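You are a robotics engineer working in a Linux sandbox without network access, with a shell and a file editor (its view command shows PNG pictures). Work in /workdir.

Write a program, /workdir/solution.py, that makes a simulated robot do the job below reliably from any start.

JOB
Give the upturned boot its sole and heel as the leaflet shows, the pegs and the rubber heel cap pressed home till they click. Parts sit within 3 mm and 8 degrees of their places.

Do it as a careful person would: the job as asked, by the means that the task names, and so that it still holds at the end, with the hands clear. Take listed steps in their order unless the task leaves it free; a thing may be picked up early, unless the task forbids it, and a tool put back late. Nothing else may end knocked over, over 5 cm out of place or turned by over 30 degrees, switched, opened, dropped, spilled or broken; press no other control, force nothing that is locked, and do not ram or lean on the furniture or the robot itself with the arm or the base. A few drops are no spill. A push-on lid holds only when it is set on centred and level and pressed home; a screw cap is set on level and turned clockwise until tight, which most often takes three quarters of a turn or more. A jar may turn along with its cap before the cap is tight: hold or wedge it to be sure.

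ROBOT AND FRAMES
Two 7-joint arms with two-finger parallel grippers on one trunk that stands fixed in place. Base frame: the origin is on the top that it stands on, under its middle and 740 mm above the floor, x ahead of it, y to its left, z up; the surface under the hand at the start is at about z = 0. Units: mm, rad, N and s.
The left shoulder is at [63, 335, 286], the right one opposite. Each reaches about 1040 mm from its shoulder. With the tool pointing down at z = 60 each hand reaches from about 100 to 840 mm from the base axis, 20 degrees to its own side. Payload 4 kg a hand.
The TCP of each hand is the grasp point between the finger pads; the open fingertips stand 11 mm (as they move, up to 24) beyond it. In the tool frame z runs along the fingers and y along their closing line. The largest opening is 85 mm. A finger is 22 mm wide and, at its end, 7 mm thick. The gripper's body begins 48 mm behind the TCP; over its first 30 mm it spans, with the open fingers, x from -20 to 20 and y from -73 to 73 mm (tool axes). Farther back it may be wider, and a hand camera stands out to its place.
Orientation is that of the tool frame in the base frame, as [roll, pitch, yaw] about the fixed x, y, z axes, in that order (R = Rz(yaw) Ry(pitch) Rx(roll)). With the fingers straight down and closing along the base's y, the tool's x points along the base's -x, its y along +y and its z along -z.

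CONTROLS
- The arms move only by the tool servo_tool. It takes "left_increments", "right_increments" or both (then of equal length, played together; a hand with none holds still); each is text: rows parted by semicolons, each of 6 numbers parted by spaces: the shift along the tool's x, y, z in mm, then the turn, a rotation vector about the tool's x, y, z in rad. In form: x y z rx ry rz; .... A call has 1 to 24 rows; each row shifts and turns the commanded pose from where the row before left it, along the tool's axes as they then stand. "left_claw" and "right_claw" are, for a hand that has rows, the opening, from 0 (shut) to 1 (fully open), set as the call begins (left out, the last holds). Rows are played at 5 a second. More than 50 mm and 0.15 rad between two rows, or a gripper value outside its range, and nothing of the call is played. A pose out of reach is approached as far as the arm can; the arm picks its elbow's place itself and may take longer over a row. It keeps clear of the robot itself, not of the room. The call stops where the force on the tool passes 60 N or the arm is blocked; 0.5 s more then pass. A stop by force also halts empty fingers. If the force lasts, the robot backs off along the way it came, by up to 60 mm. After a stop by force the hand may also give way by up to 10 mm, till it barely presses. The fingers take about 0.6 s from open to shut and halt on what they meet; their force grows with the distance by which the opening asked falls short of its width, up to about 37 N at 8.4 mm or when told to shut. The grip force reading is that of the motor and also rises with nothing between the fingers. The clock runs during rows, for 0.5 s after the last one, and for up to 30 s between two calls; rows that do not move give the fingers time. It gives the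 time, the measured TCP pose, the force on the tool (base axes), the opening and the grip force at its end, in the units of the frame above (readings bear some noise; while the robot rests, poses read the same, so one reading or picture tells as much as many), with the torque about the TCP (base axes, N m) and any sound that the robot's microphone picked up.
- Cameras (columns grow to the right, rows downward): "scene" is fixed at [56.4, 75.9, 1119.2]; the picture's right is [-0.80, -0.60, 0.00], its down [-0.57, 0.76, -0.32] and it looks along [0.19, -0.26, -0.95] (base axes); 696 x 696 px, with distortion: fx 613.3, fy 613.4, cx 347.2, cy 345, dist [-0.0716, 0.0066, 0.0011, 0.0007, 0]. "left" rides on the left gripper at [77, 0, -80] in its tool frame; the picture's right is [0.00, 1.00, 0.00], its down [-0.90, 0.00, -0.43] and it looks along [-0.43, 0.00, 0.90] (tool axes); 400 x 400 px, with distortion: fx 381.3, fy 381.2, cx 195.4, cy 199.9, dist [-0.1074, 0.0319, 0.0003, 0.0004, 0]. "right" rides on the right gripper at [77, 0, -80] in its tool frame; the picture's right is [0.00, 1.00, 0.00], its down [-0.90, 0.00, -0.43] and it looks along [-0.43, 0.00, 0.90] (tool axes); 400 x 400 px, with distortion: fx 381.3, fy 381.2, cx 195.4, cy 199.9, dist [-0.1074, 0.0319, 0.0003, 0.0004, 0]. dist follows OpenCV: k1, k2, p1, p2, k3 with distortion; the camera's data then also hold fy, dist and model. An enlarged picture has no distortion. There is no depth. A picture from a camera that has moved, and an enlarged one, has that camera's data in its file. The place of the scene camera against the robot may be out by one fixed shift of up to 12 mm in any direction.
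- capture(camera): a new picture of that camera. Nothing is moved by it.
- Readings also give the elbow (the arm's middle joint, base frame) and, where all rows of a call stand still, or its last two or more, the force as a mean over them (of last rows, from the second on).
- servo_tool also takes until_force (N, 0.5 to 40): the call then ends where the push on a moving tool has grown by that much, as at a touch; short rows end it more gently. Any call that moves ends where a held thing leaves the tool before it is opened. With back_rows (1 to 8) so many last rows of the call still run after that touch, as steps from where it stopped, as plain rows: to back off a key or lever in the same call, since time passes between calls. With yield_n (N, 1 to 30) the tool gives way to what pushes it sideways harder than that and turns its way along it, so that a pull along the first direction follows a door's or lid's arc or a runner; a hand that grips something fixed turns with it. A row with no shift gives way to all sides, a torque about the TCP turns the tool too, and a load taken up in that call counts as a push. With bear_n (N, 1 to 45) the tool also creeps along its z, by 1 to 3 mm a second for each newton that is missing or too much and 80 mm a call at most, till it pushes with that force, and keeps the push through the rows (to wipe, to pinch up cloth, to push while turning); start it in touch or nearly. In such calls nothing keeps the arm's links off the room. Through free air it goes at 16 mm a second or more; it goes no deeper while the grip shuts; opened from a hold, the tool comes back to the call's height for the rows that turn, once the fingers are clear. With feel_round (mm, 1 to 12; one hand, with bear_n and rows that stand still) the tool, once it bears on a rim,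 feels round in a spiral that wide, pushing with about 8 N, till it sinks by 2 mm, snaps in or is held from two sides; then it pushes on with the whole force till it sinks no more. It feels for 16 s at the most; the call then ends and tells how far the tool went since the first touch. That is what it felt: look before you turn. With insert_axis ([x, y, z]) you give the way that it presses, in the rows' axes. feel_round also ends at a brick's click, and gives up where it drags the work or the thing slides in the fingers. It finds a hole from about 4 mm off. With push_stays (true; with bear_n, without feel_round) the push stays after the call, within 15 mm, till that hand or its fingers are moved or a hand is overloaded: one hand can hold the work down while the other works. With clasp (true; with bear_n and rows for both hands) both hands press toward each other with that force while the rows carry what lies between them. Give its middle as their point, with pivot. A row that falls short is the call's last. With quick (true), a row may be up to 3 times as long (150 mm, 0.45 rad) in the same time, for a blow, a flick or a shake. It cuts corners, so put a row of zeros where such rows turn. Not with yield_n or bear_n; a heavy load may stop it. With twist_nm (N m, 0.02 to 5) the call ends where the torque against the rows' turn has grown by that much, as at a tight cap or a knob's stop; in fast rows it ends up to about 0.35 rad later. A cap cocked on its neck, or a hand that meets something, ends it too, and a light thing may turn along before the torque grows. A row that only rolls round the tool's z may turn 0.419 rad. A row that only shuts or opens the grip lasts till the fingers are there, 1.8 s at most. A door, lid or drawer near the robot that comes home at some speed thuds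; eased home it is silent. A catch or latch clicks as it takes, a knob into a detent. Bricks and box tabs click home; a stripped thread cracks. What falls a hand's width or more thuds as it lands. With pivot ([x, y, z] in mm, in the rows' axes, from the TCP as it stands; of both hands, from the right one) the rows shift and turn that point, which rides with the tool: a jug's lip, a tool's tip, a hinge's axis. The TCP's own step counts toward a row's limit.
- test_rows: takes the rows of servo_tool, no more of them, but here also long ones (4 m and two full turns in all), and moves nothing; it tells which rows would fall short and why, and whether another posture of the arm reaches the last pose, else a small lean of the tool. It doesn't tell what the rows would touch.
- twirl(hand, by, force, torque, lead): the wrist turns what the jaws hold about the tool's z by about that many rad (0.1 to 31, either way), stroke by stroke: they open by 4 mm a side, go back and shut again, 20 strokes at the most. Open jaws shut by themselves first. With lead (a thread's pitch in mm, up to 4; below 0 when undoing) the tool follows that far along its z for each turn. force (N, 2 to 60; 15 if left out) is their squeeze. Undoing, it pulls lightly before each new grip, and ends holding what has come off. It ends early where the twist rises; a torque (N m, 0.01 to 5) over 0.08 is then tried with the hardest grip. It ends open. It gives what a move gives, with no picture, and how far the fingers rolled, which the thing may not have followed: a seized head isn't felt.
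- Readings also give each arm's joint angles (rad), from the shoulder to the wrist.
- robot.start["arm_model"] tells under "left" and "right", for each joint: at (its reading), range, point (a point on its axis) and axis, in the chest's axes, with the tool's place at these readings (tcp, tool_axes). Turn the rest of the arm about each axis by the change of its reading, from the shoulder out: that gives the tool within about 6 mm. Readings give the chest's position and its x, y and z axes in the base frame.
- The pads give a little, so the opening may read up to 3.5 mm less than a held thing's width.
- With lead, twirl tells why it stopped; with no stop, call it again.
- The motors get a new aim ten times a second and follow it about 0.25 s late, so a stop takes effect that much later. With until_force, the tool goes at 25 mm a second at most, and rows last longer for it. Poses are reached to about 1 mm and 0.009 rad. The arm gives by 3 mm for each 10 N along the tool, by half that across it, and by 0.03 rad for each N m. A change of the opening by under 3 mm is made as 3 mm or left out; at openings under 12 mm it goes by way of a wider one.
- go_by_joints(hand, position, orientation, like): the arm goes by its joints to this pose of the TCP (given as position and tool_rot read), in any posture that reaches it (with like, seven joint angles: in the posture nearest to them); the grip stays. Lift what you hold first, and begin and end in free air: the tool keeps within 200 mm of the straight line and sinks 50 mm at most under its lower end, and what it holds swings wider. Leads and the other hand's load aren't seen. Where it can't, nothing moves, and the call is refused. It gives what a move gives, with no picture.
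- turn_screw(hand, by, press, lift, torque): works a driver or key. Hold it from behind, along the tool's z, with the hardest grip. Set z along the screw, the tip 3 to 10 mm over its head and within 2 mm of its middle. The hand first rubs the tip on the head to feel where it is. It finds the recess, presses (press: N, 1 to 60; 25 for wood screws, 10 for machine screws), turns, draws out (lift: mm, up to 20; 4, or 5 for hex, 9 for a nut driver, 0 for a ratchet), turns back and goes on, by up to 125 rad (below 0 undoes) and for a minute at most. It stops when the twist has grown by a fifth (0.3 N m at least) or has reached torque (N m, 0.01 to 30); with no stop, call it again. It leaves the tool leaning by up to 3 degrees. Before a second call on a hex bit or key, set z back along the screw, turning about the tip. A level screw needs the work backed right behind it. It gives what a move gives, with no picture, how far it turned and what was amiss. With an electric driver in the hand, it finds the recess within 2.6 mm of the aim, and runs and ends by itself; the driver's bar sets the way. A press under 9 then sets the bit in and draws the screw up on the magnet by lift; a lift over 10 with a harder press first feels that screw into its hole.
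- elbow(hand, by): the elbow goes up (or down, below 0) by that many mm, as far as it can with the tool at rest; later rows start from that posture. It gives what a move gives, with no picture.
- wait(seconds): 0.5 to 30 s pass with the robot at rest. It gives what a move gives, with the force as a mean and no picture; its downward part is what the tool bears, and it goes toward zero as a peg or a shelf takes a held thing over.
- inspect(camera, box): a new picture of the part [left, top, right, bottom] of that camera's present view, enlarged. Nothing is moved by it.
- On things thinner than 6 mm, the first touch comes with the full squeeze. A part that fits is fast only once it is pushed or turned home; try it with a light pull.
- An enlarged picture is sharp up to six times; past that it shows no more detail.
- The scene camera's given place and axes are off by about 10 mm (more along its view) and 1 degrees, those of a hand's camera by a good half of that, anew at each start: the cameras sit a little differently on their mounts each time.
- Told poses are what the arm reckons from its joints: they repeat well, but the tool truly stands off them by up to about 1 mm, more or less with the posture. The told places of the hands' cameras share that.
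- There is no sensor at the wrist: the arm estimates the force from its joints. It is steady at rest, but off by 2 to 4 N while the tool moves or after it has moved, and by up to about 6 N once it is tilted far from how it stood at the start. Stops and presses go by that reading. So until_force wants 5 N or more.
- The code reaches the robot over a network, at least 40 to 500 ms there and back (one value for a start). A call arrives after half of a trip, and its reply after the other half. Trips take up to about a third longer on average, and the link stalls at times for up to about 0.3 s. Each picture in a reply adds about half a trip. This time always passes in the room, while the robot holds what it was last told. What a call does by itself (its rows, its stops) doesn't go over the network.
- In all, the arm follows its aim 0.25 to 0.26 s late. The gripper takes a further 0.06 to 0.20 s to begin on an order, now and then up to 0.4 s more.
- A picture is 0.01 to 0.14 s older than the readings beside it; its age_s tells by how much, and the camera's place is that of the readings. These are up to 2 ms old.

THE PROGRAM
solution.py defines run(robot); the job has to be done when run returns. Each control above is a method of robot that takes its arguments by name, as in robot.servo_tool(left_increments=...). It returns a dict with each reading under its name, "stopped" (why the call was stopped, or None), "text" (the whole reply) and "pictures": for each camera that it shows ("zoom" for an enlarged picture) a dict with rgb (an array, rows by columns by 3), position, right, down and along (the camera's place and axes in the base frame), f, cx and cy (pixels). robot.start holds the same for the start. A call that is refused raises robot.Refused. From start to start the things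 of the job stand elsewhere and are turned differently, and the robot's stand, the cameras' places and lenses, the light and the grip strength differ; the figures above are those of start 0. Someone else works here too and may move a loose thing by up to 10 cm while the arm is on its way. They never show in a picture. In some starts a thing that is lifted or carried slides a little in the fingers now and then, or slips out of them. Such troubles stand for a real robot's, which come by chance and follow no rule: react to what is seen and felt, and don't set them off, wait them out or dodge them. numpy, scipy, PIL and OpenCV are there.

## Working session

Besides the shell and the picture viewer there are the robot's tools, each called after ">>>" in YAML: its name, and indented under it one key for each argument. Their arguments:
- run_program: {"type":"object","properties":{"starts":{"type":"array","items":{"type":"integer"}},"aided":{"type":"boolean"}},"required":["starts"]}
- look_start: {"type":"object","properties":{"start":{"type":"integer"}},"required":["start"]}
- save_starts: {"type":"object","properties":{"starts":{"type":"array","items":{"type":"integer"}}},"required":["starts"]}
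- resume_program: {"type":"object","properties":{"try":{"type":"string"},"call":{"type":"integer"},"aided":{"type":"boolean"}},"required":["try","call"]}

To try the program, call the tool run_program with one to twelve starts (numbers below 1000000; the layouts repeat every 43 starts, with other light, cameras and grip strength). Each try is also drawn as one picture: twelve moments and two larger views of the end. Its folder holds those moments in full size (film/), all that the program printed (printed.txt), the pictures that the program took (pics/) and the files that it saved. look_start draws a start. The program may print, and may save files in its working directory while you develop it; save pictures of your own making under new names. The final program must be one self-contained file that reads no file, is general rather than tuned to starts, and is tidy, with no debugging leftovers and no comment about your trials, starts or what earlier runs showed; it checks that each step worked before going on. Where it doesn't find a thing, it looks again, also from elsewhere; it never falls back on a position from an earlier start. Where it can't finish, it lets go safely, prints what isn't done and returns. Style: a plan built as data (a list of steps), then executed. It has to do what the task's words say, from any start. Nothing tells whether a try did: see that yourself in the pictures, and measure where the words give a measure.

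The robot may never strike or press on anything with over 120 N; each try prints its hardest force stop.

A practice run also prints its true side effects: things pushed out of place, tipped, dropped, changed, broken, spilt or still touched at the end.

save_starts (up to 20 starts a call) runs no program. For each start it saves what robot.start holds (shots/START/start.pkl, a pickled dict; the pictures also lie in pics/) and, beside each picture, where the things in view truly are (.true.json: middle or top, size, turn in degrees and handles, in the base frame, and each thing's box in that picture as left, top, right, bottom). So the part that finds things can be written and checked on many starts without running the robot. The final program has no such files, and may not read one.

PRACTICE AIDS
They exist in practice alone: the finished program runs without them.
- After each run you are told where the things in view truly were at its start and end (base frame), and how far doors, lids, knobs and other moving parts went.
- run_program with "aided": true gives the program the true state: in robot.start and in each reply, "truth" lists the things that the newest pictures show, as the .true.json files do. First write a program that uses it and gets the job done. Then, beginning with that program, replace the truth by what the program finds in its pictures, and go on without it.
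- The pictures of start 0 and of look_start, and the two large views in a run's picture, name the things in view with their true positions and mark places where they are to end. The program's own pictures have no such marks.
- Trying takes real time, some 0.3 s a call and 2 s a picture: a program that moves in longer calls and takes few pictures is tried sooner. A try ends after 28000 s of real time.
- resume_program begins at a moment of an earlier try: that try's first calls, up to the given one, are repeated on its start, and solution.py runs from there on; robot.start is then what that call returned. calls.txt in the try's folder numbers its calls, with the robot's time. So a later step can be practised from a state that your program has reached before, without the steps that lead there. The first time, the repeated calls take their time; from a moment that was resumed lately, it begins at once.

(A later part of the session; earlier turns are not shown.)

```bash
cd /workdir && wc -l dev/p*.py && cat dev/p7_*.py
```

```text
  101 dev/p1_geometry.py
  138 dev/p2_shapes.py
  280 dev/p3_vision.py
  380 dev/p4_motion.py
  149 dev/p5_job.py
  147 dev/p6_parts.py
  492 dev/p7_steps.py
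   45 dev/p8_run.py
 1732 total


# ------------------------------------------------------------------------------------------------------------- grips

# tool: the tool's pose in the part's frame; squeeze: how far the fingers are sent under the part's width.
Grip = namedtuple("Grip", "tool width pitch cost squeeze", defaults=(20.0,))
PITCHES = (0, 10, -10, 20, -20, 32, -32, 45, 60)
HOVER = 45.0            # how far the hand stands back from a part while it measures it
PLAY = 9.0              # how much wider than a part the fingers open
PAD_HALF_WIDTH = 11.0
BOARD = 10.5            # height of the boards on the table
SOLE_BALANCE = 82.0     # where a sole balances
FARTHEST_HOLD = 126.0   # from the rear hole, for putting a sole on the pegs
GIVE = 0.8              # how far the arm's aim has to go for each newton of push
SWERVE = 0.33           # how far an arm that pushes down swerves away from its shoulder, for each mm that it gives


def grips_at(site, yaws, width, cost=0.0, pitches=PITCHES):
    """Grips whose fingertips reach down to a site of a part, and no further."""
    grips = []
    for yaw, pitch in product(yaws, pitches):
        shift = PAD_HALF_WIDTH * np.clip(pitch / 25, -1, 1)
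        rise = (PAD_HALF_WIDTH - abs(shift)) * abs(np.sin(pitch * DEGREE))
        tool = site @ move(z=rise) @ downward(yaw * DEGREE, pitch * DEGREE) @ move(shift, 0, -fingertip(width))
        grips.append(Grip(tool, width, pitch, cost))
    return grips


def grips_across(shape, x, height, cost=0.0, yaws=(0, 180)):
    """Grips from side to side of a plate, with the fingertips at a height over its underside."""
    rim = shape.points[shape.walls > 0]
    sides = rim[np.abs(rim[:, 0] - x) < 0.7 * PAD_HALF_WIDTH, 1]
    low, middle, high = shape.arched * arch(x + np.array([-1, 0, 1]) * PAD_HALF_WIDTH)
    site = move(x, (sides.max() + sides.min()) / 2, middle + height, pitch=np.arctan2(low - high, 2 * PAD_HALF_WIDTH))
    return grips_at(site, yaws, np.ptp(sides), cost)


def grips_along(shape, height, cost=0.0):
    """Grips from end to end of a plate."""
    return grips_at(move(shape.middle[0], 0, height), (90, -90), shape.size, cost)


def peg_grips(shape, frame):
    if frame[2, 2] > 0.7:
        return grips_at(move(z=PEG_LENGTH - 20.5), range(0, 360, 15), 2 * PEG_RADIUS, pitches=PITCHES[:7])
    ends = [inverse(LYING) @ move(x, 0, -1.5) for x in (-12, 12)]
    return [grip._replace(squeeze=3) for end in ends for grip in grips_at(end, (0, 180), 2 * PEG_RADIUS)]


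def shank_grips(shape, _):
    """Where it lies flat, the fingertips ride over its thin plate and hold the rib."""
    return (grips_across(shape, 0, -1) + grips_along(shape, -1, 4)
            + grips_across(shape, -14, -1, 3) + grips_across(shape, 14, -1, 3))


def cork_grips(shape, _):
    return grips_across(shape, 0, 1.2) + grips_along(shape, 1.2)


def sole_grips(shape, _):
    """Best at the heel, with the holes between the fingers; the toe serves only to move the sole elsewhere."""
    sites = ((14, 0), (24, 0.5), (5, 1.5), (42, 3), (60, 4), (82, 4), (112, 4), (135, 6), (150, 7), (160, 8))
    return [grip for x, cost in sites for grip in grips_across(shape, x, -1.5, cost)]


def soft_sole_grips(shape, _):
    """A soft sole is held weakly, so best at its middle; far from there it needs a harder squeeze."""
    offsets = (0, -10, 10, -22, 22, -40, 38, -65, 53, 68, 78)
    return [grip._replace(squeeze=20 + max(abs(x) - 15, 0)) for x in offsets
            for grip in grips_across(shape, SOLE_BALANCE + x, -2.5, abs(x) / 9)]


def heel_grips(shape, _):
    return grips_along(shape, 0.8) + grips_across(shape, 22, 0.8, 4)


def pad_corners(tool, width):
    return apply(tool, list(product((-PAD_HALF_WIDTH, PAD_HALF_WIDTH), (-width / 2, width / 2), [fingertip(width)])))


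def release_height(step, tool, width):
    """How far over its seat a part is let go so that the fingertips stay clear; tool is given in the seat's frame."""
    tips = pad_corners(tool, width)
    return max(step.rim + 0.6 - np.min(tips[:, 2] - step.shape.arched * arch(tips[:, 0])), 0)


def taking(bench, step, frame, grip):
    """The tool's pose for a grip on a lying part, lifted where the fingertips would meet the table or the boot."""
    tool = frame @ grip.tool
    if frame[2, 3] > SEAT_HEIGHT - 10 and step.entry > step.rim:
        return raised(tool, release_height(step, inverse(bench.room.boot @ step.seat) @ tool, grip.width))
    return raised(tool, max(-pad_corners(tool, grip.width)[:, 2].min(), 0))


def approach(tool, distance):
    """The pose from which the tool comes down to a low one."""
    return raised(backed(tool, distance), distance * max(0.9 + tool[2, 2], 0))


def crowding(room, picture, bare, tool, width):
    """A cost for what of a hand would come down low over anything but bare table, which is given as an image."""
    sides = np.outer((1, -1), width / 2 + np.array([0, 5, 10])).ravel()
    tips = apply(tool, list(product((-10, 0, 10), sides, [fingertip(width)])))
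    blocked = (tips[:, 2] < BOARD) * (1 - picture.sample(bare, (tips * [1, 1, 0] + BOARD * UP)[:, None])[0][:, 0])
    body = placed(tool, hand_balls(width)[FINGER_BALLS:])
    low = body[body[:, 2] - body[:, 3] < 0.8 * CLUTTER]
    return 6 * (blocked.sum() > 0.9) + 12 * blocked.mean() + 8 * np.any(room.free_space(low) < 20)


def workable(arm, tool, width, lift):
    """Joint angles with which an arm works at a pose and at the lifted one that it comes from, or None."""
    angles = arm.solve(tool) if tool[2, 2] < 0.2 else None
    before = None if angles is None else arm.solve(lift)
    if before is None or np.abs(angles - before).max() > 0.6:
        return None
    for frame, joints in ((tool, angles), (lift, before)):
        if arm.gaps(arm.balls(joints, width, frame, loaded=False)[PAD_BALLS:], floor=0, alone=True).min() < 1.5:
            return None
    return angles


def strain(angles):
    return 0.25 * abs(angles[6]) + abs(angles[2]) + abs(angles[4])


def seating(bench, arm, step, held, width):
    """The pose on the boot, of all that look alike, in which an arm puts a held part most handily, or None."""
    choices = []
    for twin in step.twins:
        seat, grasp = bench.boots[arm.name] @ step.seat @ twin, twin @ inverse(held)
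        height, tool = release_height(step, grasp, width), seat @ inverse(held)
        if height < step.entry + 2 and pad_corners(grasp, width)[:, 0].mean() < FARTHEST_HOLD:
            angles = workable(arm, raised(tool, height), width + PLAY, raised(tool, step.entry + 20))
            choices += [] if angles is None else [(strain(angles), seat)]
    return min(choices, key=first)[1] if choices else None


def grip_choices(step, found, frame):
    """The grips for a part at a pose, with their costs. One that is upside down is to stick out from a tilted hand."""
    for grip in step.grips(found.shape, frame):
        reach = apply(inverse(grip.tool), found.shape.inner)[:, 2].max() / found.shape.size
        yield grip.cost + abs(grip.pitch) / 8 if found.side > 0 else (60 - grip.pitch) / 4 + 6 * (1 - reach), grip


def best_grip(bench, step, frame, side, choices, limit=np.inf):
    """Of some (cost, grip), the arm and the grip that suit best for taking a part that lies at a pose, or None.

    It costs more where the part would have to be set down again, to be taken another way.
    """
    best = None
    choices = [(cost + 1.5 * (arm is not bench.active), arm, grip) for cost, grip in choices for arm in bench.arms.values()]
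    for cost, arm, grip in sorted(choices, key=first):
        tool = taking(bench, step, frame, grip)
        angles = workable(arm, tool, grip.width + PLAY, approach(tool, HOVER)) if cost < limit else None
        if angles is not None and cost + strain(angles) < limit:
            cost += strain(angles) + 6 * (side > 0 and seating(bench, arm, step, inverse(tool) @ frame, grip.width) is None)
            if cost < limit:
                best, limit = (arm, grip), cost
    return best


# ---------------------------------------------------------------------------------------------------------- handling

PROBES = [(0, 0)] + [1.4 * turn(number * np.pi / 3 * UP)[0, :2] for number in (0, 3, 1, 4, 2, 5)]
SPOTS = np.array(list(product(np.arange(-200.0, 640, 30), np.arange(-660.0, 680, 30), [0.0])))


class Fitter:
    """Carries out one step of the plan, and starts over from what it sees wherever something goes amiss."""

    def __init__(self, bench, step):
        self.bench, self.step = bench, step
        self.arm = self.grip = None
        self.found = None       # the part as it was last seen lying
        self.held = None        # its pose in the hand, while it is held
        self.misses = 0         # how often it has been brought to the boot since it was taken
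        self.places = []        # where to look for it first
        self.tumbled = False    # whether it has ever fallen, and may show either side
        self.tried = []         # where the fingertips have been sent to take it, and what it costs to try that again

    def attempt(self):
        """Takes the step as far as it goes in one handling of the part. Tells whether it is done."""
        step = self.step
        self.recover()
        if self.held is None:
            if self.arm is not None and step.push and (self.arm.clicked or self.hole_filled() and self.press()):
                return True
            found = locate(self.bench, step.shape, self.places)
            self.found = found = with_side(found) if self.tumbled else found
            self.places = [apply(found.pose, found.shape.middle)]
            if found.side > 0 and not step.push and self.in_place(found.pose):
                return True
            self.pick()
        seat = self.bring()
        if seat is None:
            self.set_down()
            return False
        step.lower(self, seat)
        self.places = [apply(seat, step.shape.middle)]
        self.let_go(raised(self.arm.aim, HOVER))
        return (self.arm.clicked or self.press()) if step.push else self.check(seat)

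    def recover(self):
        """After a setback: finds out whether the part is still held, and takes the hand up into free air."""
        arm = self.arm
        if arm is None:
            return
        self.bench.unseen = TABLE_GRID
        if self.held is not None:
            arm.call("wait", seconds=1)
            if not self.is_gripped():
                self.held, arm.load, self.tumbled = None, NO_BALLS, True
                below = apply(arm.tool, fingertip(0) * UP) * [1, 1, 0] + 10 * UP
                boot = apply(self.bench.room.boot, (65, 0, 12))
                self.places = [boot, below][::1 if length((below - boot)[:2]) < 70 else -1]
        balls = arm.balls(arm.angles, arm.width)
        if arm.gaps(balls).min() < min(arm.gaps(balls + [0, 0, 35, 0]).min(), 5):
            arm.line(raised(arm.aim, 35), 6, until_force=15)

    def is_squashed(self):
        return self.step.shape is OUTSOLE and self.arm.width < self.grip.width - 5

    def is_gripped(self):
        """Whether the part is between the fingers. The opening tells, unless the part yields to them."""
        if self.is_squashed():
            return self.measure()
        return max(self.grip.width - self.grip.squeeze + 1, 2.5) < self.arm.width < self.grip.width + 4

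    def in_place(self, frame):
        """Whether a part with this pose sits where it belongs."""
        about = move(*self.step.shape.middle)
        for twin in self.step.twins:
            miss = gap(self.bench.boots[self.bench.active.name] @ self.step.seat @ twin @ about, frame @ about)
            if length(miss[:2]) < 2.3 and -4 < miss[2] * twin[2, 2] < 2.2 and length(miss[3:]) < 4 * DEGREE:
                return True
        return False

    def choose_grip(self):
        """The arm and the grip for the part as it lies."""
        found, picture = self.found, self.bench.overviews[-1]
        bare, choices = np.float32(picture.table()), []
        for cost, grip in grip_choices(self.step, found, found.pose):
            tool = taking(self.bench, self.step, found.pose, grip)
            tips = apply(tool, fingertip(grip.width) * UP)
            cost += sum(more for place, axis, more in self.tried if length(tips - place) < 12 and abs(axis @ tool[:3, 1]) > 0.9)
            choices.append((cost + crowding(self.bench.room, picture, bare, tool, grip.width + PLAY), grip))
        best = best_grip(self.bench, self.step, found.pose, found.side, choices)
        if best is None:
            raise Trouble("no hand can take it where it lies")
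        return best

    def pick(self):
        """Measures the part from just above, takes it and lifts it."""
        bench, step, (shape, _, frame, spread, pictures) = self.bench, self.step, self.found
        self.arm, self.grip = arm, grip = self.choose_grip()
        arm.clicked = False
        bench.make_way(arm, frame[:3, 3], bench.room.boot[:3, 3])
        tool = taking(bench, step, frame, grip)
        self.tried.append([apply(tool, fingertip(grip.width) * UP), tool[:3, 1], 1.5])
        arm.travel(approach(tool, HOVER))
        arm.open(grip.width + PLAY)
        pictures = pictures + [arm.look(corners(shape, frame, 8))]
        found = fit(shape, pictures, frame, spread, 4, above_block if shape is PEG and frame[2, 2] > 0.7 else everywhere)
        if found.support < 0.6:
            raise Trouble("it does not lie where it was seen")
        tool = taking(bench, step, found.pose, grip)
        arm.glide(approach(tool, 24), until_force=15)
        thin = self.tumbled and step.shape in (PEG, SHANK)      # then the fingertips go down till they touch
        arm.line(raised(tool, -4 * thin), 3 - thin, until_force=8)
        if arm.tool[2, 3] - tool[2, 3] > 3 + thin:
            self.tried[-1][2] = 8
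            raise Trouble("the fingers met something on their way down")
        arm.open(max(grip.width - grip.squeeze, 0))
        self.held, self.misses = inverse(arm.tool) @ found.pose, 0
        if self.is_squashed() and step.grips is sole_grips:
            self.step, self.tried = step._replace(grips=soft_sole_grips), []
            if abs(grip.tool[0, 3] - SOLE_BALANCE) > 12:
                self.let_go(approach(arm.aim, 24))
                raise Trouble("it yields, and has to be taken by its middle")
        if not self.is_gripped():
            self.let_go(approach(arm.aim, 24))
            raise Trouble("the fingers did not close on it")
        arm.load = np.c_[apply(self.held, shape.inner[::4]), np.full(len(shape.inner[::4]), 4)]
        self.lift()

    def lift(self):
        """Lifts the part. One that hangs askew on a peg is levelled first, or it would draw the peg out."""
        arm, step, seat = self.arm, self.step, self.bench.boots[self.arm.name] @ self.step.seat
        holes = apply(inverse(seat) @ arm.tool @ self.held, np.c_[HOLES, np.zeros(3)])
        if step.entry > step.rim and length(holes[:, :2] - HOLES).min() < 2.5 and holes[:, 2].min() < step.entry:
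            arm.line(raised(seat, min(holes[:, 2].max(), step.entry + 1)) @ inverse(self.held), 1.5, until_force=7)
        arm.glide(raised(arm.aim, 45), 8)

    def measure(self):
        """Measures how the part sits in the fingers, where it may have slid or yielded. Tells whether it was seen."""
        arm, shape = self.arm, self.found.shape
        if self.step.shape in (OUTSOLE, CAP) and arm.width < self.grip.width - (2.5 if shape.arched else 1):
            shape = shape.reshaped(*1 + ((arm.width + 0.2) / self.grip.width - 1) * self.held[1, :2] ** 2)
        frame, tips = arm.tool @ self.held, move(z=-fingertip(arm.width)) @ self.held @ move(*shape.middle)
        picture = arm.look(corners(shape, frame, 12))

        def off_the_pads(points):
            x, _, z = np.moveaxis(apply(self.held, points), -1, 0)
            return (np.abs(x) > PAD_HALF_WIDTH + 2) | (z > fingertip(arm.width) + 2)

        best = None
        for give in (0, 5, 12):
            x, _, z = give * np.abs(arm.tool[2, :3])
            if shape is PEG:
                spread, keep = doubt(0.6 + x, 0.4, 0.6 + z, 0.01, 0.01, 0.01), off_the_pads
            else:
                spread, keep = doubt(1 + give, 0.5, 0.6 + 0.6 * give, 0.015, 0.03 + 0.03 * give, 0.009), everywhere
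            found = fit(shape, [picture], frame, doubt_at(tips, spread), 3 + give, keep)
            best = found if best is None or found.support > max(best.support + 0.1, 0.5) else best
            if best.support > 0.8:
                break
        if best.support > 0.45:
            self.held = inverse(arm.tool) @ best.pose
        return best.support > 0.45

    def bring(self):
        """Carries the part to over its seat. Gives the seat, or None where the part has to be taken anew."""
        arm, step = self.arm, self.step
        self.misses += 1
        fit_to_go = (self.measure() or step.shape is PEG) and self.found.side > 0 and self.misses <= 2
        seat = seating(self.bench, arm, step, self.held, arm.width) if fit_to_go else None
        if seat is not None:
            arm.travel(raised(seat @ inverse(self.held), step.entry + 20))
            if not (self.measure() or step.shape is PEG and self.is_gripped()):
                raise Trouble("it was not seen in the hand")
        return seat

    def lay(self, seat, height=0.3):
        """Lets the part down as far as the fingers allow, or to a height over its seat."""
        arm, grasp = self.arm, inverse(self.held)
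        if (arm.aim @ self.held)[2, 3] - seat[2, 3] > self.step.entry + 10:
            arm.glide(raised(seat @ grasp, self.step.entry + 4), 6, until_force=8)
        arm.line(raised(seat @ grasp, max(release_height(self.step, grasp, self.grip.width), height)), 1.5, until_force=8)

    def feel_in(self, seat):
        """Tries the pegs in their holes, straight down and then a little to each side. Gives where the part sinks in."""
        arm, step, held = self.arm, self.step, self.held
        for offset in PROBES:
            place = move(*offset) @ seat
            arm.glide(raised(place @ inverse(self.held), step.entry + 3), 5, until_force=10 + 10 * any(offset))
            arm.line(raised(place @ inverse(self.held), step.entry - 7), 1.5, until_force=8)
            if not self.is_gripped() or step.shape.arched and not self.measure():
                raise Trouble("it was not seen in the hand")
            if seat[2, 3] + step.entry - (arm.tool @ self.held)[2, 3] > (1.6 if step.push else 2.4):
                return place
            if length(gap(held, self.held)[3:]) > 12 * DEGREE:
                break
        raise Trouble("the pegs did not find the holes")

    def thread(self, seat):
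        """Slides the part down the pegs.

        A squashed sole's holes do not fit them: it is let go just over them, spreads, sinks, and is then squared up.
        """
        if not self.is_squashed():
            return self.lay(self.feel_in(seat))
        self.lay(seat, self.step.entry + 0.8)
        self.arm.open(FULL_OPENING)
        self.lay(seat)
        self.arm.open(self.grip.width - 2)
        self.step, self.tried = self.step._replace(grips=sole_grips), []

    def bear_down(self, tool, force):
        """Aims ever further under a pose of the tool till the part clicks. Gives the heights over it that were felt."""
        arm, heights = self.arm, []
        inward = unit((arm.linkage.shoulder - tool[:3, 3])[:2])
        for overshoot in np.arange(1, GIVE * force, 2.4):
            give = max(heights[-1] + overshoot, 0) if heights else 0
            if arm.clicked or arm.line(move(*SWERVE * give * inward, -overshoot) @ tool, 1.2, until_force=20)["stopped"]:
                break
            heights.append(arm.tool[2, 3] - tool[2, 3])
        return heights

    def plant(self, seat):
        """Pushes the part home, as hard as the grip bears. If it has not clicked, eases off before it is let go."""
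        arm, tool = self.arm, self.feel_in(seat) @ inverse(self.held)
        self.bear_down(tool, 17)
        if not arm.clicked:
            arm.line(raised(tool, arm.tool[2, 3] - tool[2, 3]), 2, rest=2)

    def hole_filled(self):
        """Whether the part is a peg, and something is seen in its hole."""
        mouth = self.step.seat @ move(z=PEG_DEPTH)
        arm = self.step.shape is PEG and self.bench.view((self.bench.room.boot @ mouth)[:3, 3], 180)
        self.arm = arm or self.arm
        return bool(arm) and not open_hole(arm.look(), self.bench.boots[arm.name] @ mouth)

    def press(self):
        """Pushes on the part with the shut fingertips, harder and harder till it clicks. Tells whether it is home."""
        arm, step = self.arm, self.step
        top = apply(self.bench.boots[arm.name] @ step.seat, (*step.shape.middle[:2], step.shape.top))
        tools = [move(*top) @ downward(heading(arm.aim) + yaw * DEGREE) @ move(z=-fingertip(0))
                 for yaw in (0, 45, -45, 90, -90, 135, -135, 180)]
        tool = next((tool for tool in tools if workable(arm, tool, 0, raised(tool, HOVER)) is not None), tools[0])
        arm.travel(raised(tool, HOVER))
        arm.clicked = False
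        arm.glide(raised(tool, step.entry + 6), 8, opening=0, rest=3)
        heights = self.bear_down(tool, step.push)
        arm.line(raised(tool, HOVER), 8)
        return arm.clicked or step.shape is PEG and len(heights) > 4 and np.abs(heights).max() < 1.3

    def check(self, seat):
        """Tells by a picture whether the part sits where it belongs."""
        shape = self.step.shape
        found = fit(shape, [self.arm.look(corners(shape, seat, 8))], seat, doubt(1, 1, 4, 0.03, 0.03, 0.04), 3)
        return found.support > 0.7 and self.in_place(found.pose)

    def let_go(self, retreat):
        arm = self.arm
        arm.open(max(arm.width, self.grip.width) + PLAY)
        self.held, arm.load = None, NO_BALLS
        arm.glide(retreat)

    def resting_places(self):
        """The tool's poses for leaving the held part on bare table, the best first: as it was taken or, if it is upside
        down, on its edge and leaning so that it tips over."""
        arm, room, side = self.arm, self.bench.room, self.found.side
        spots = SPOTS[(room.free_space(SPOTS) > 20) & (room.distance(SPOTS + 30 * UP) > 40)]
        pitches = [(self.grip.pitch, 20 * (side < 0))]
        for pitch in range(-90, 0, 10) if side < 0 else ():
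            lean = -(downward(0, pitch * DEGREE) @ self.held)[2, 2]
            pitches += [(pitch, 14 - 12 * lean)] * int(lean > 0.25)
        choices = []
        for (pitch, cost), yaw in product(pitches, np.arange(-6, 6) * np.pi / 6):
            tool = downward(heading(arm.aim) + yaw, pitch * DEGREE)
            balls = placed(tool, np.vstack([hand_balls(self.grip.width + PLAY)[PAD_BALLS:], arm.load]))
            bottoms, part = balls[:, 2] - balls[:, 3], slice(-len(arm.load), None)
            height = max(-bottoms[part].min() - 2, 2.5 - bottoms[:part.start].min(), -pad_corners(tool, arm.width)[:, 2].min())
            low, need = balls[bottoms + height < CLUTTER, :3], 30 + np.ptp(bottoms[part])
            space = np.minimum(room.free_space(spots[:, None] + low).min(1), need) / need
            costs = (cost + max(bottoms[part].min() + height, 0) / 6 + 0.3 * abs(yaw) - 25 * space
                     + length(spots - arm.tool[:3, 3]) / 150)
            choices += [(cost, spot_ + height * UP, tool) for cost, spot_ in zip(costs[space > 0], spots[space > 0])]
        return (move(*place) @ tool for _, place, tool in sorted(choices, key=first))

    def set_down(self):
        """Leaves the part on bare table, where it can be taken well."""
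        arm, bench, shape = self.arm, self.bench, self.found.shape
        for tool in self.resting_places():
            frame = tool @ self.held
            if workable(arm, tool, self.grip.width + PLAY, raised(tool, 60)) is None:
                continue
            tips_over, choices = shape is not PEG and frame[2, 2] < 0, grip_choices(self.step, self.found, frame)
            if not tips_over and best_grip(bench, self.step, frame, self.found.side, choices, limit=6) is None:
                continue
            bench.make_way(arm, tool[:3, 3])
            if arm.route(raised(tool, 60)):
                arm.travel(raised(tool, 60))
                arm.line(tool, 4, until_force=7)
                self.places, self.tried = [apply(frame, shape.middle) * [1, 1, 0] + 10 * UP], []
                return self.let_go(approach(arm.aim, 1.5 * HOVER))
        raise Trouble("there is no place to set it down")


# -------------------------------------------------------------------------------------------------------------- plan

# seat: the part's pose on the boot; twins: the turns that leave it looking the same; grips: gives the ways to take it;
# entry: how far over the seat it first meets the boot; rim: the height of what lies under the fingers; lower: how it is
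# let down; push: the most force with which it is then pressed, to make it click.
Step = namedtuple("Step", "name shape seat twins grips entry rim lower push", defaults=(0,))
HALF_TURNS = [move(), move(yaw=np.pi)]
PEG_TURNS = [move(yaw=yaw * np.pi / 12) @ end for yaw in range(24) for end in (move(), move(z=PEG_LENGTH, roll=np.pi))]


def peg_step(number):
    return Step(f"peg {number + 1}", PEG, move(*HOLES[number], -PEG_DEPTH), PEG_TURNS, peg_grips, PEG_DEPTH, PEG_DEPTH,
                Fitter.plant, 22)


def layer_step(name, shape, height):
    grips = sole_grips if shape.arched else heel_grips
    return Step(name, shape, move(z=height), [move()], grips, PEG_TOP - height, 0, Fitter.thread)


PLAN = [
    peg_step(0),
    peg_step(1),
    peg_step(2),
    Step("steel shank", SHANK, move(66.5, 0, arch(66.5), pitch=-RAMP) @ move(z=-6), HALF_TURNS, shank_grips, 8, 6, Fitter.lay),
    Step("cork filler", CORK, move(118, 3.5, arch(118) - 4), HALF_TURNS, cork_grips, 4, 4, Fitter.lay),
    layer_step("leather midsole", MIDSOLE, 0),
    layer_step("rubber outsole", OUTSOLE, 4),
    layer_step("brown heel lift", BROWN_LIFT, 8.5),
    layer_step("cream heel lift", CREAM_LIFT, 12.9),
    layer_step("red heel lift", RED_LIFT, 17.3),
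    layer_step("rubber heel cap", CAP, 21.7)._replace(lower=Fitter.plant, push=36),
]
```

```bash
cd /workdir && cat dev/p6_*.py dev/p8_*.py
```

```text
# ----------------------------------------------------------------------------------------------------- finding parts

# shape is the part as it shows; side is 1 where it lies right way up and -1 where it lies upside down.
Sighting = namedtuple("Sighting", "shape side pose doubt pictures")
PEDESTAL = 17.0         # height at which the small parts are laid out


def corners(shape, frame, margin):
    """The corners of a box round a posed shape."""
    points = shape.edges(shape.middle + [300, 0, 100])[0]
    return apply(frame, list(product(*zip(points.min(0) - margin, points.max(0) + margin))))


def tilted(shape, frame, **angles):
    return frame @ move(*shape.middle, **angles) @ move(*-shape.middle)


def guesses(shape, level):
    """Poses, with their doubts, in which a plate may lie where its colour was seen."""
    if shape is PEG_BLOCK:
        yield level, doubt(5, 5, 0.3, 0.005, 0.005, 0.1)
    elif shape.arched:
        for pitch, yaw in product((0, -0.3, 0.3), (0, np.pi)):
            yield tilted(shape, level, yaw=yaw, pitch=pitch), doubt(10, 10, 15, 0.25, 0.25, 0.1)
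    else:
        yield level, doubt(5, 5, 10, 0.01, 0.01, 0.1)
        for roll, pitch in ((0, 0), (0.3, 0), (-0.3, 0), (0, 0.3), (0, -0.3)):
            yield tilted(shape, level, roll=roll, pitch=pitch), doubt(5, 5, 10, 0.2, 0.2, 0.2)


def readings(shape, picture, point, radius):
    """The ways in which a loose part may lie near a point, by the colours in a picture."""
    if shape is PEG:
        for (outline, placing), spread in zip(PEG_OUTLINES, (doubt(8, 4, 4, 0.1, 0.05, 0.01), doubt(4, 4, 5, 0.01, 0.01, 0.01))):
            for hint in spot(outline, picture, point[2] + outline.top - 10, point, radius):
                yield from [Sighting(PEG, 1, hint.pose @ placing, spread, [])] * (hint.score > 0.3)
    else:
        for side in (1, -1) if shape.arched else (1,):
            model = shape if side > 0 else shape.reshaped(1, side)
            for hint in spot(model, picture, point[2], point, radius, count=2):
                if hint.score > 0.3:
                    yield from (Sighting(model, side, *guess, []) for guess in guesses(model, hint.pose))


def recognise(room, shape, picture, point, radius):
    """The reading of a picture that its edges bear out best, or None. The likelier readings come first."""
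    best, support = None, 0.7
    for reading in readings(shape, picture, point, radius):
        found = fit(reading.shape, [picture], reading.pose, reading.doubt, 3 + shape.size / 30)
        overhang = shape.size / 2 if len(shape.holes) else 3
        if found.support > support and room.bears(apply(found.pose, reading.shape.inner), overhang):
            best, support = reading._replace(pose=found.pose), found.support + (0.03 if shape.arched else 0.12)
        if support > 0.93:
            break
    return best


def examine(bench, arm, shape, point):
    """Looks for a loose part near a point, and measures it in an enlarged picture. Gives the sighting or None."""
    rough = recognise(bench.room, shape, bench.take_in(arm.look()), point, 50 if point[2] < 100 else 90)
    if rough is None:
        return None
    picture = arm.look(corners(rough.shape, rough.pose, 10))
    spread = rough.doubt + doubt(0, 0, 0, 0.02, 0.02, 0)
    found = fit(rough.shape, [picture], rough.pose, spread, 3)
    ray = picture.camera[:3, 3] - apply(found.pose, rough.shape.middle)
    sunk = max(2 - apply(found.pose, rough.shape.inner)[:, 2].min(), 0)
    frame = move(*sunk * ray / ray[2]) @ found.pose
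    return rough._replace(pose=frame, doubt=spread, pictures=[picture]) if found.support > 0.6 else None


def with_side(found):
    """The sighting of a small plate that has tumbled, with the side that it shows: the shank's back has no rib, the
    cap's has holes, and a lift's outline is not quite the same on both sides."""
    shape, _, frame, spread, pictures = found
    if shape is SHANK:
        over = relief(pictures[0], frame @ move(z=2.5), 15, 4.3) < 0.02
    elif shape is CAP:
        over = relief(pictures[0], frame @ move(HOLES[0][0], 0, CAP.top), 1.5, 18) > 0.07
    elif shape in (BROWN_LIFT, CREAM_LIFT, RED_LIFT):
        right, wrong = (fit(model, pictures, frame, spread, 2).misfit for model in (shape, shape.reshaped(1, -1)))
        over = wrong < 0.85 * right
    else:
        over = False
    return found._replace(shape=shape.reshaped(1, -1), side=-1) if over else found


def leads(bench, shape, places):
    """Points where a plate may lie: the given ones, then what pictures hint at, with new pictures as they run out."""
    height = PEDESTAL + shape.thickness if 40 < shape.size < 100 else max(shape.top, 12)
    read, faint = [], []
    yield from places
    while True:
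        unread = [picture for picture in bench.overviews if picture not in read]
        if unread:
            read.append(unread[-1])
            hints = [hint for hint in spot(shape, unread[-1], height) if hint.score > 0.3]
            faint = sorted(faint + [hint for hint in hints if hint.score <= 0.6], key=lambda hint: hint.score)[-5:]
            yield from (apply(hint.pose, shape.middle) for hint in hints if hint.score > 0.6)
        elif faint:
            yield apply(faint.pop().pose, shape.middle)
        elif not bench.explore(places[0] if places else bench.room.boot[:3, 3]):
            return


def search(bench, shape, points):
    """Looks closely at one point after another until a loose part is found. Gives its sighting or None."""
    for point in points:
        new = all(shape is not sought or length(point - other) > 45 for sought, other in bench.searched)
        if new and bench.room.distance(point[None])[0] > -25:
            arm = bench.view(point, 190 + 0.55 * shape.size)
            bench.searched.append((shape, point))
            found = arm and examine(bench, arm, shape, point)
            if found:
                return found
    return None


def above_block(points):
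    return points[..., 2] > 14


def peg_in_block(bench):
    """The sighting of a peg that stands in the block, or None."""
    block = search(bench, PEG_BLOCK, leads(bench, PEG_BLOCK, []))
    if block is None:
        return None
    slots = [block.pose @ move(x, 0, 4.0) for x in (-40, 0, 40)
             if not open_hole(block.pictures[-1], block.pose @ move(x, 0, PEG_BLOCK.top))]
    slot = max(slots, key=lambda slot: length(slot[:3, 3] - bench.right.linkage.shoulder), default=None)
    return None if slot is None else Sighting(PEG, 1, slot, doubt(1, 1, 0.7, 0.015, 0.015, 0.01), [])


def locate(bench, shape, places):
    """Finds a loose part, first at the places where it was last known to be."""
    if shape is PEG:
        found = (search(bench, PEG, places) or peg_in_block(bench)
                 or search(bench, PEG, leads(bench, PEG_OUTLINES[0][0], places)))
    else:
        found = search(bench, shape, leads(bench, shape, places))
    bench.searched = []
    if found is None:
        bench.unseen = TABLE_GRID
        raise Trouble("it was not found")
    return found
ATTEMPTS = 12


def persist(name, attempt, *arguments):
    """Repeats an attempt until it tells of success."""
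    for _ in range(ATTEMPTS):
        try:
            if attempt(*arguments):
                return
        except Trouble as trouble:
            print(f"{name}: {trouble}")
    raise Trouble(f"{name} did not succeed")


def prepare(bench):
    persist("the survey of the table", bench.survey)
    for arm in bench.arms.values():
        persist(f"truing the {arm.name} camera", bench.true_camera, arm)


def execute(bench, plan):
    """Carries out the steps in their order. Gives the fitter that was at work last, and the steps that are not done."""
    for number, step in enumerate(plan):
        fitter = Fitter(bench, step)
        try:
            persist(f"fitting the {step.name}", fitter.attempt)
        except Trouble:
            return fitter, plan[number:]
        if step.shape is PEG:
            bench.room.pegs.append(step.seat[:2, 3])
    return fitter, []


def run(robot):
    bench, undone = Bench(robot), PLAN
    try:
        prepare(bench)
        fitter, undone = execute(bench, PLAN)
        fitter.recover()
        if fitter.held is not None:
            fitter.set_down()
        bench.active.line(raised(bench.active.aim, 60), until_force=10)
    except Trouble as trouble:
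        print(f"Stopped: {trouble}.")
    print(f"Not done: {', '.join(step.name for step in undone)}." if undone else "The sole and the heel are fitted.")
```

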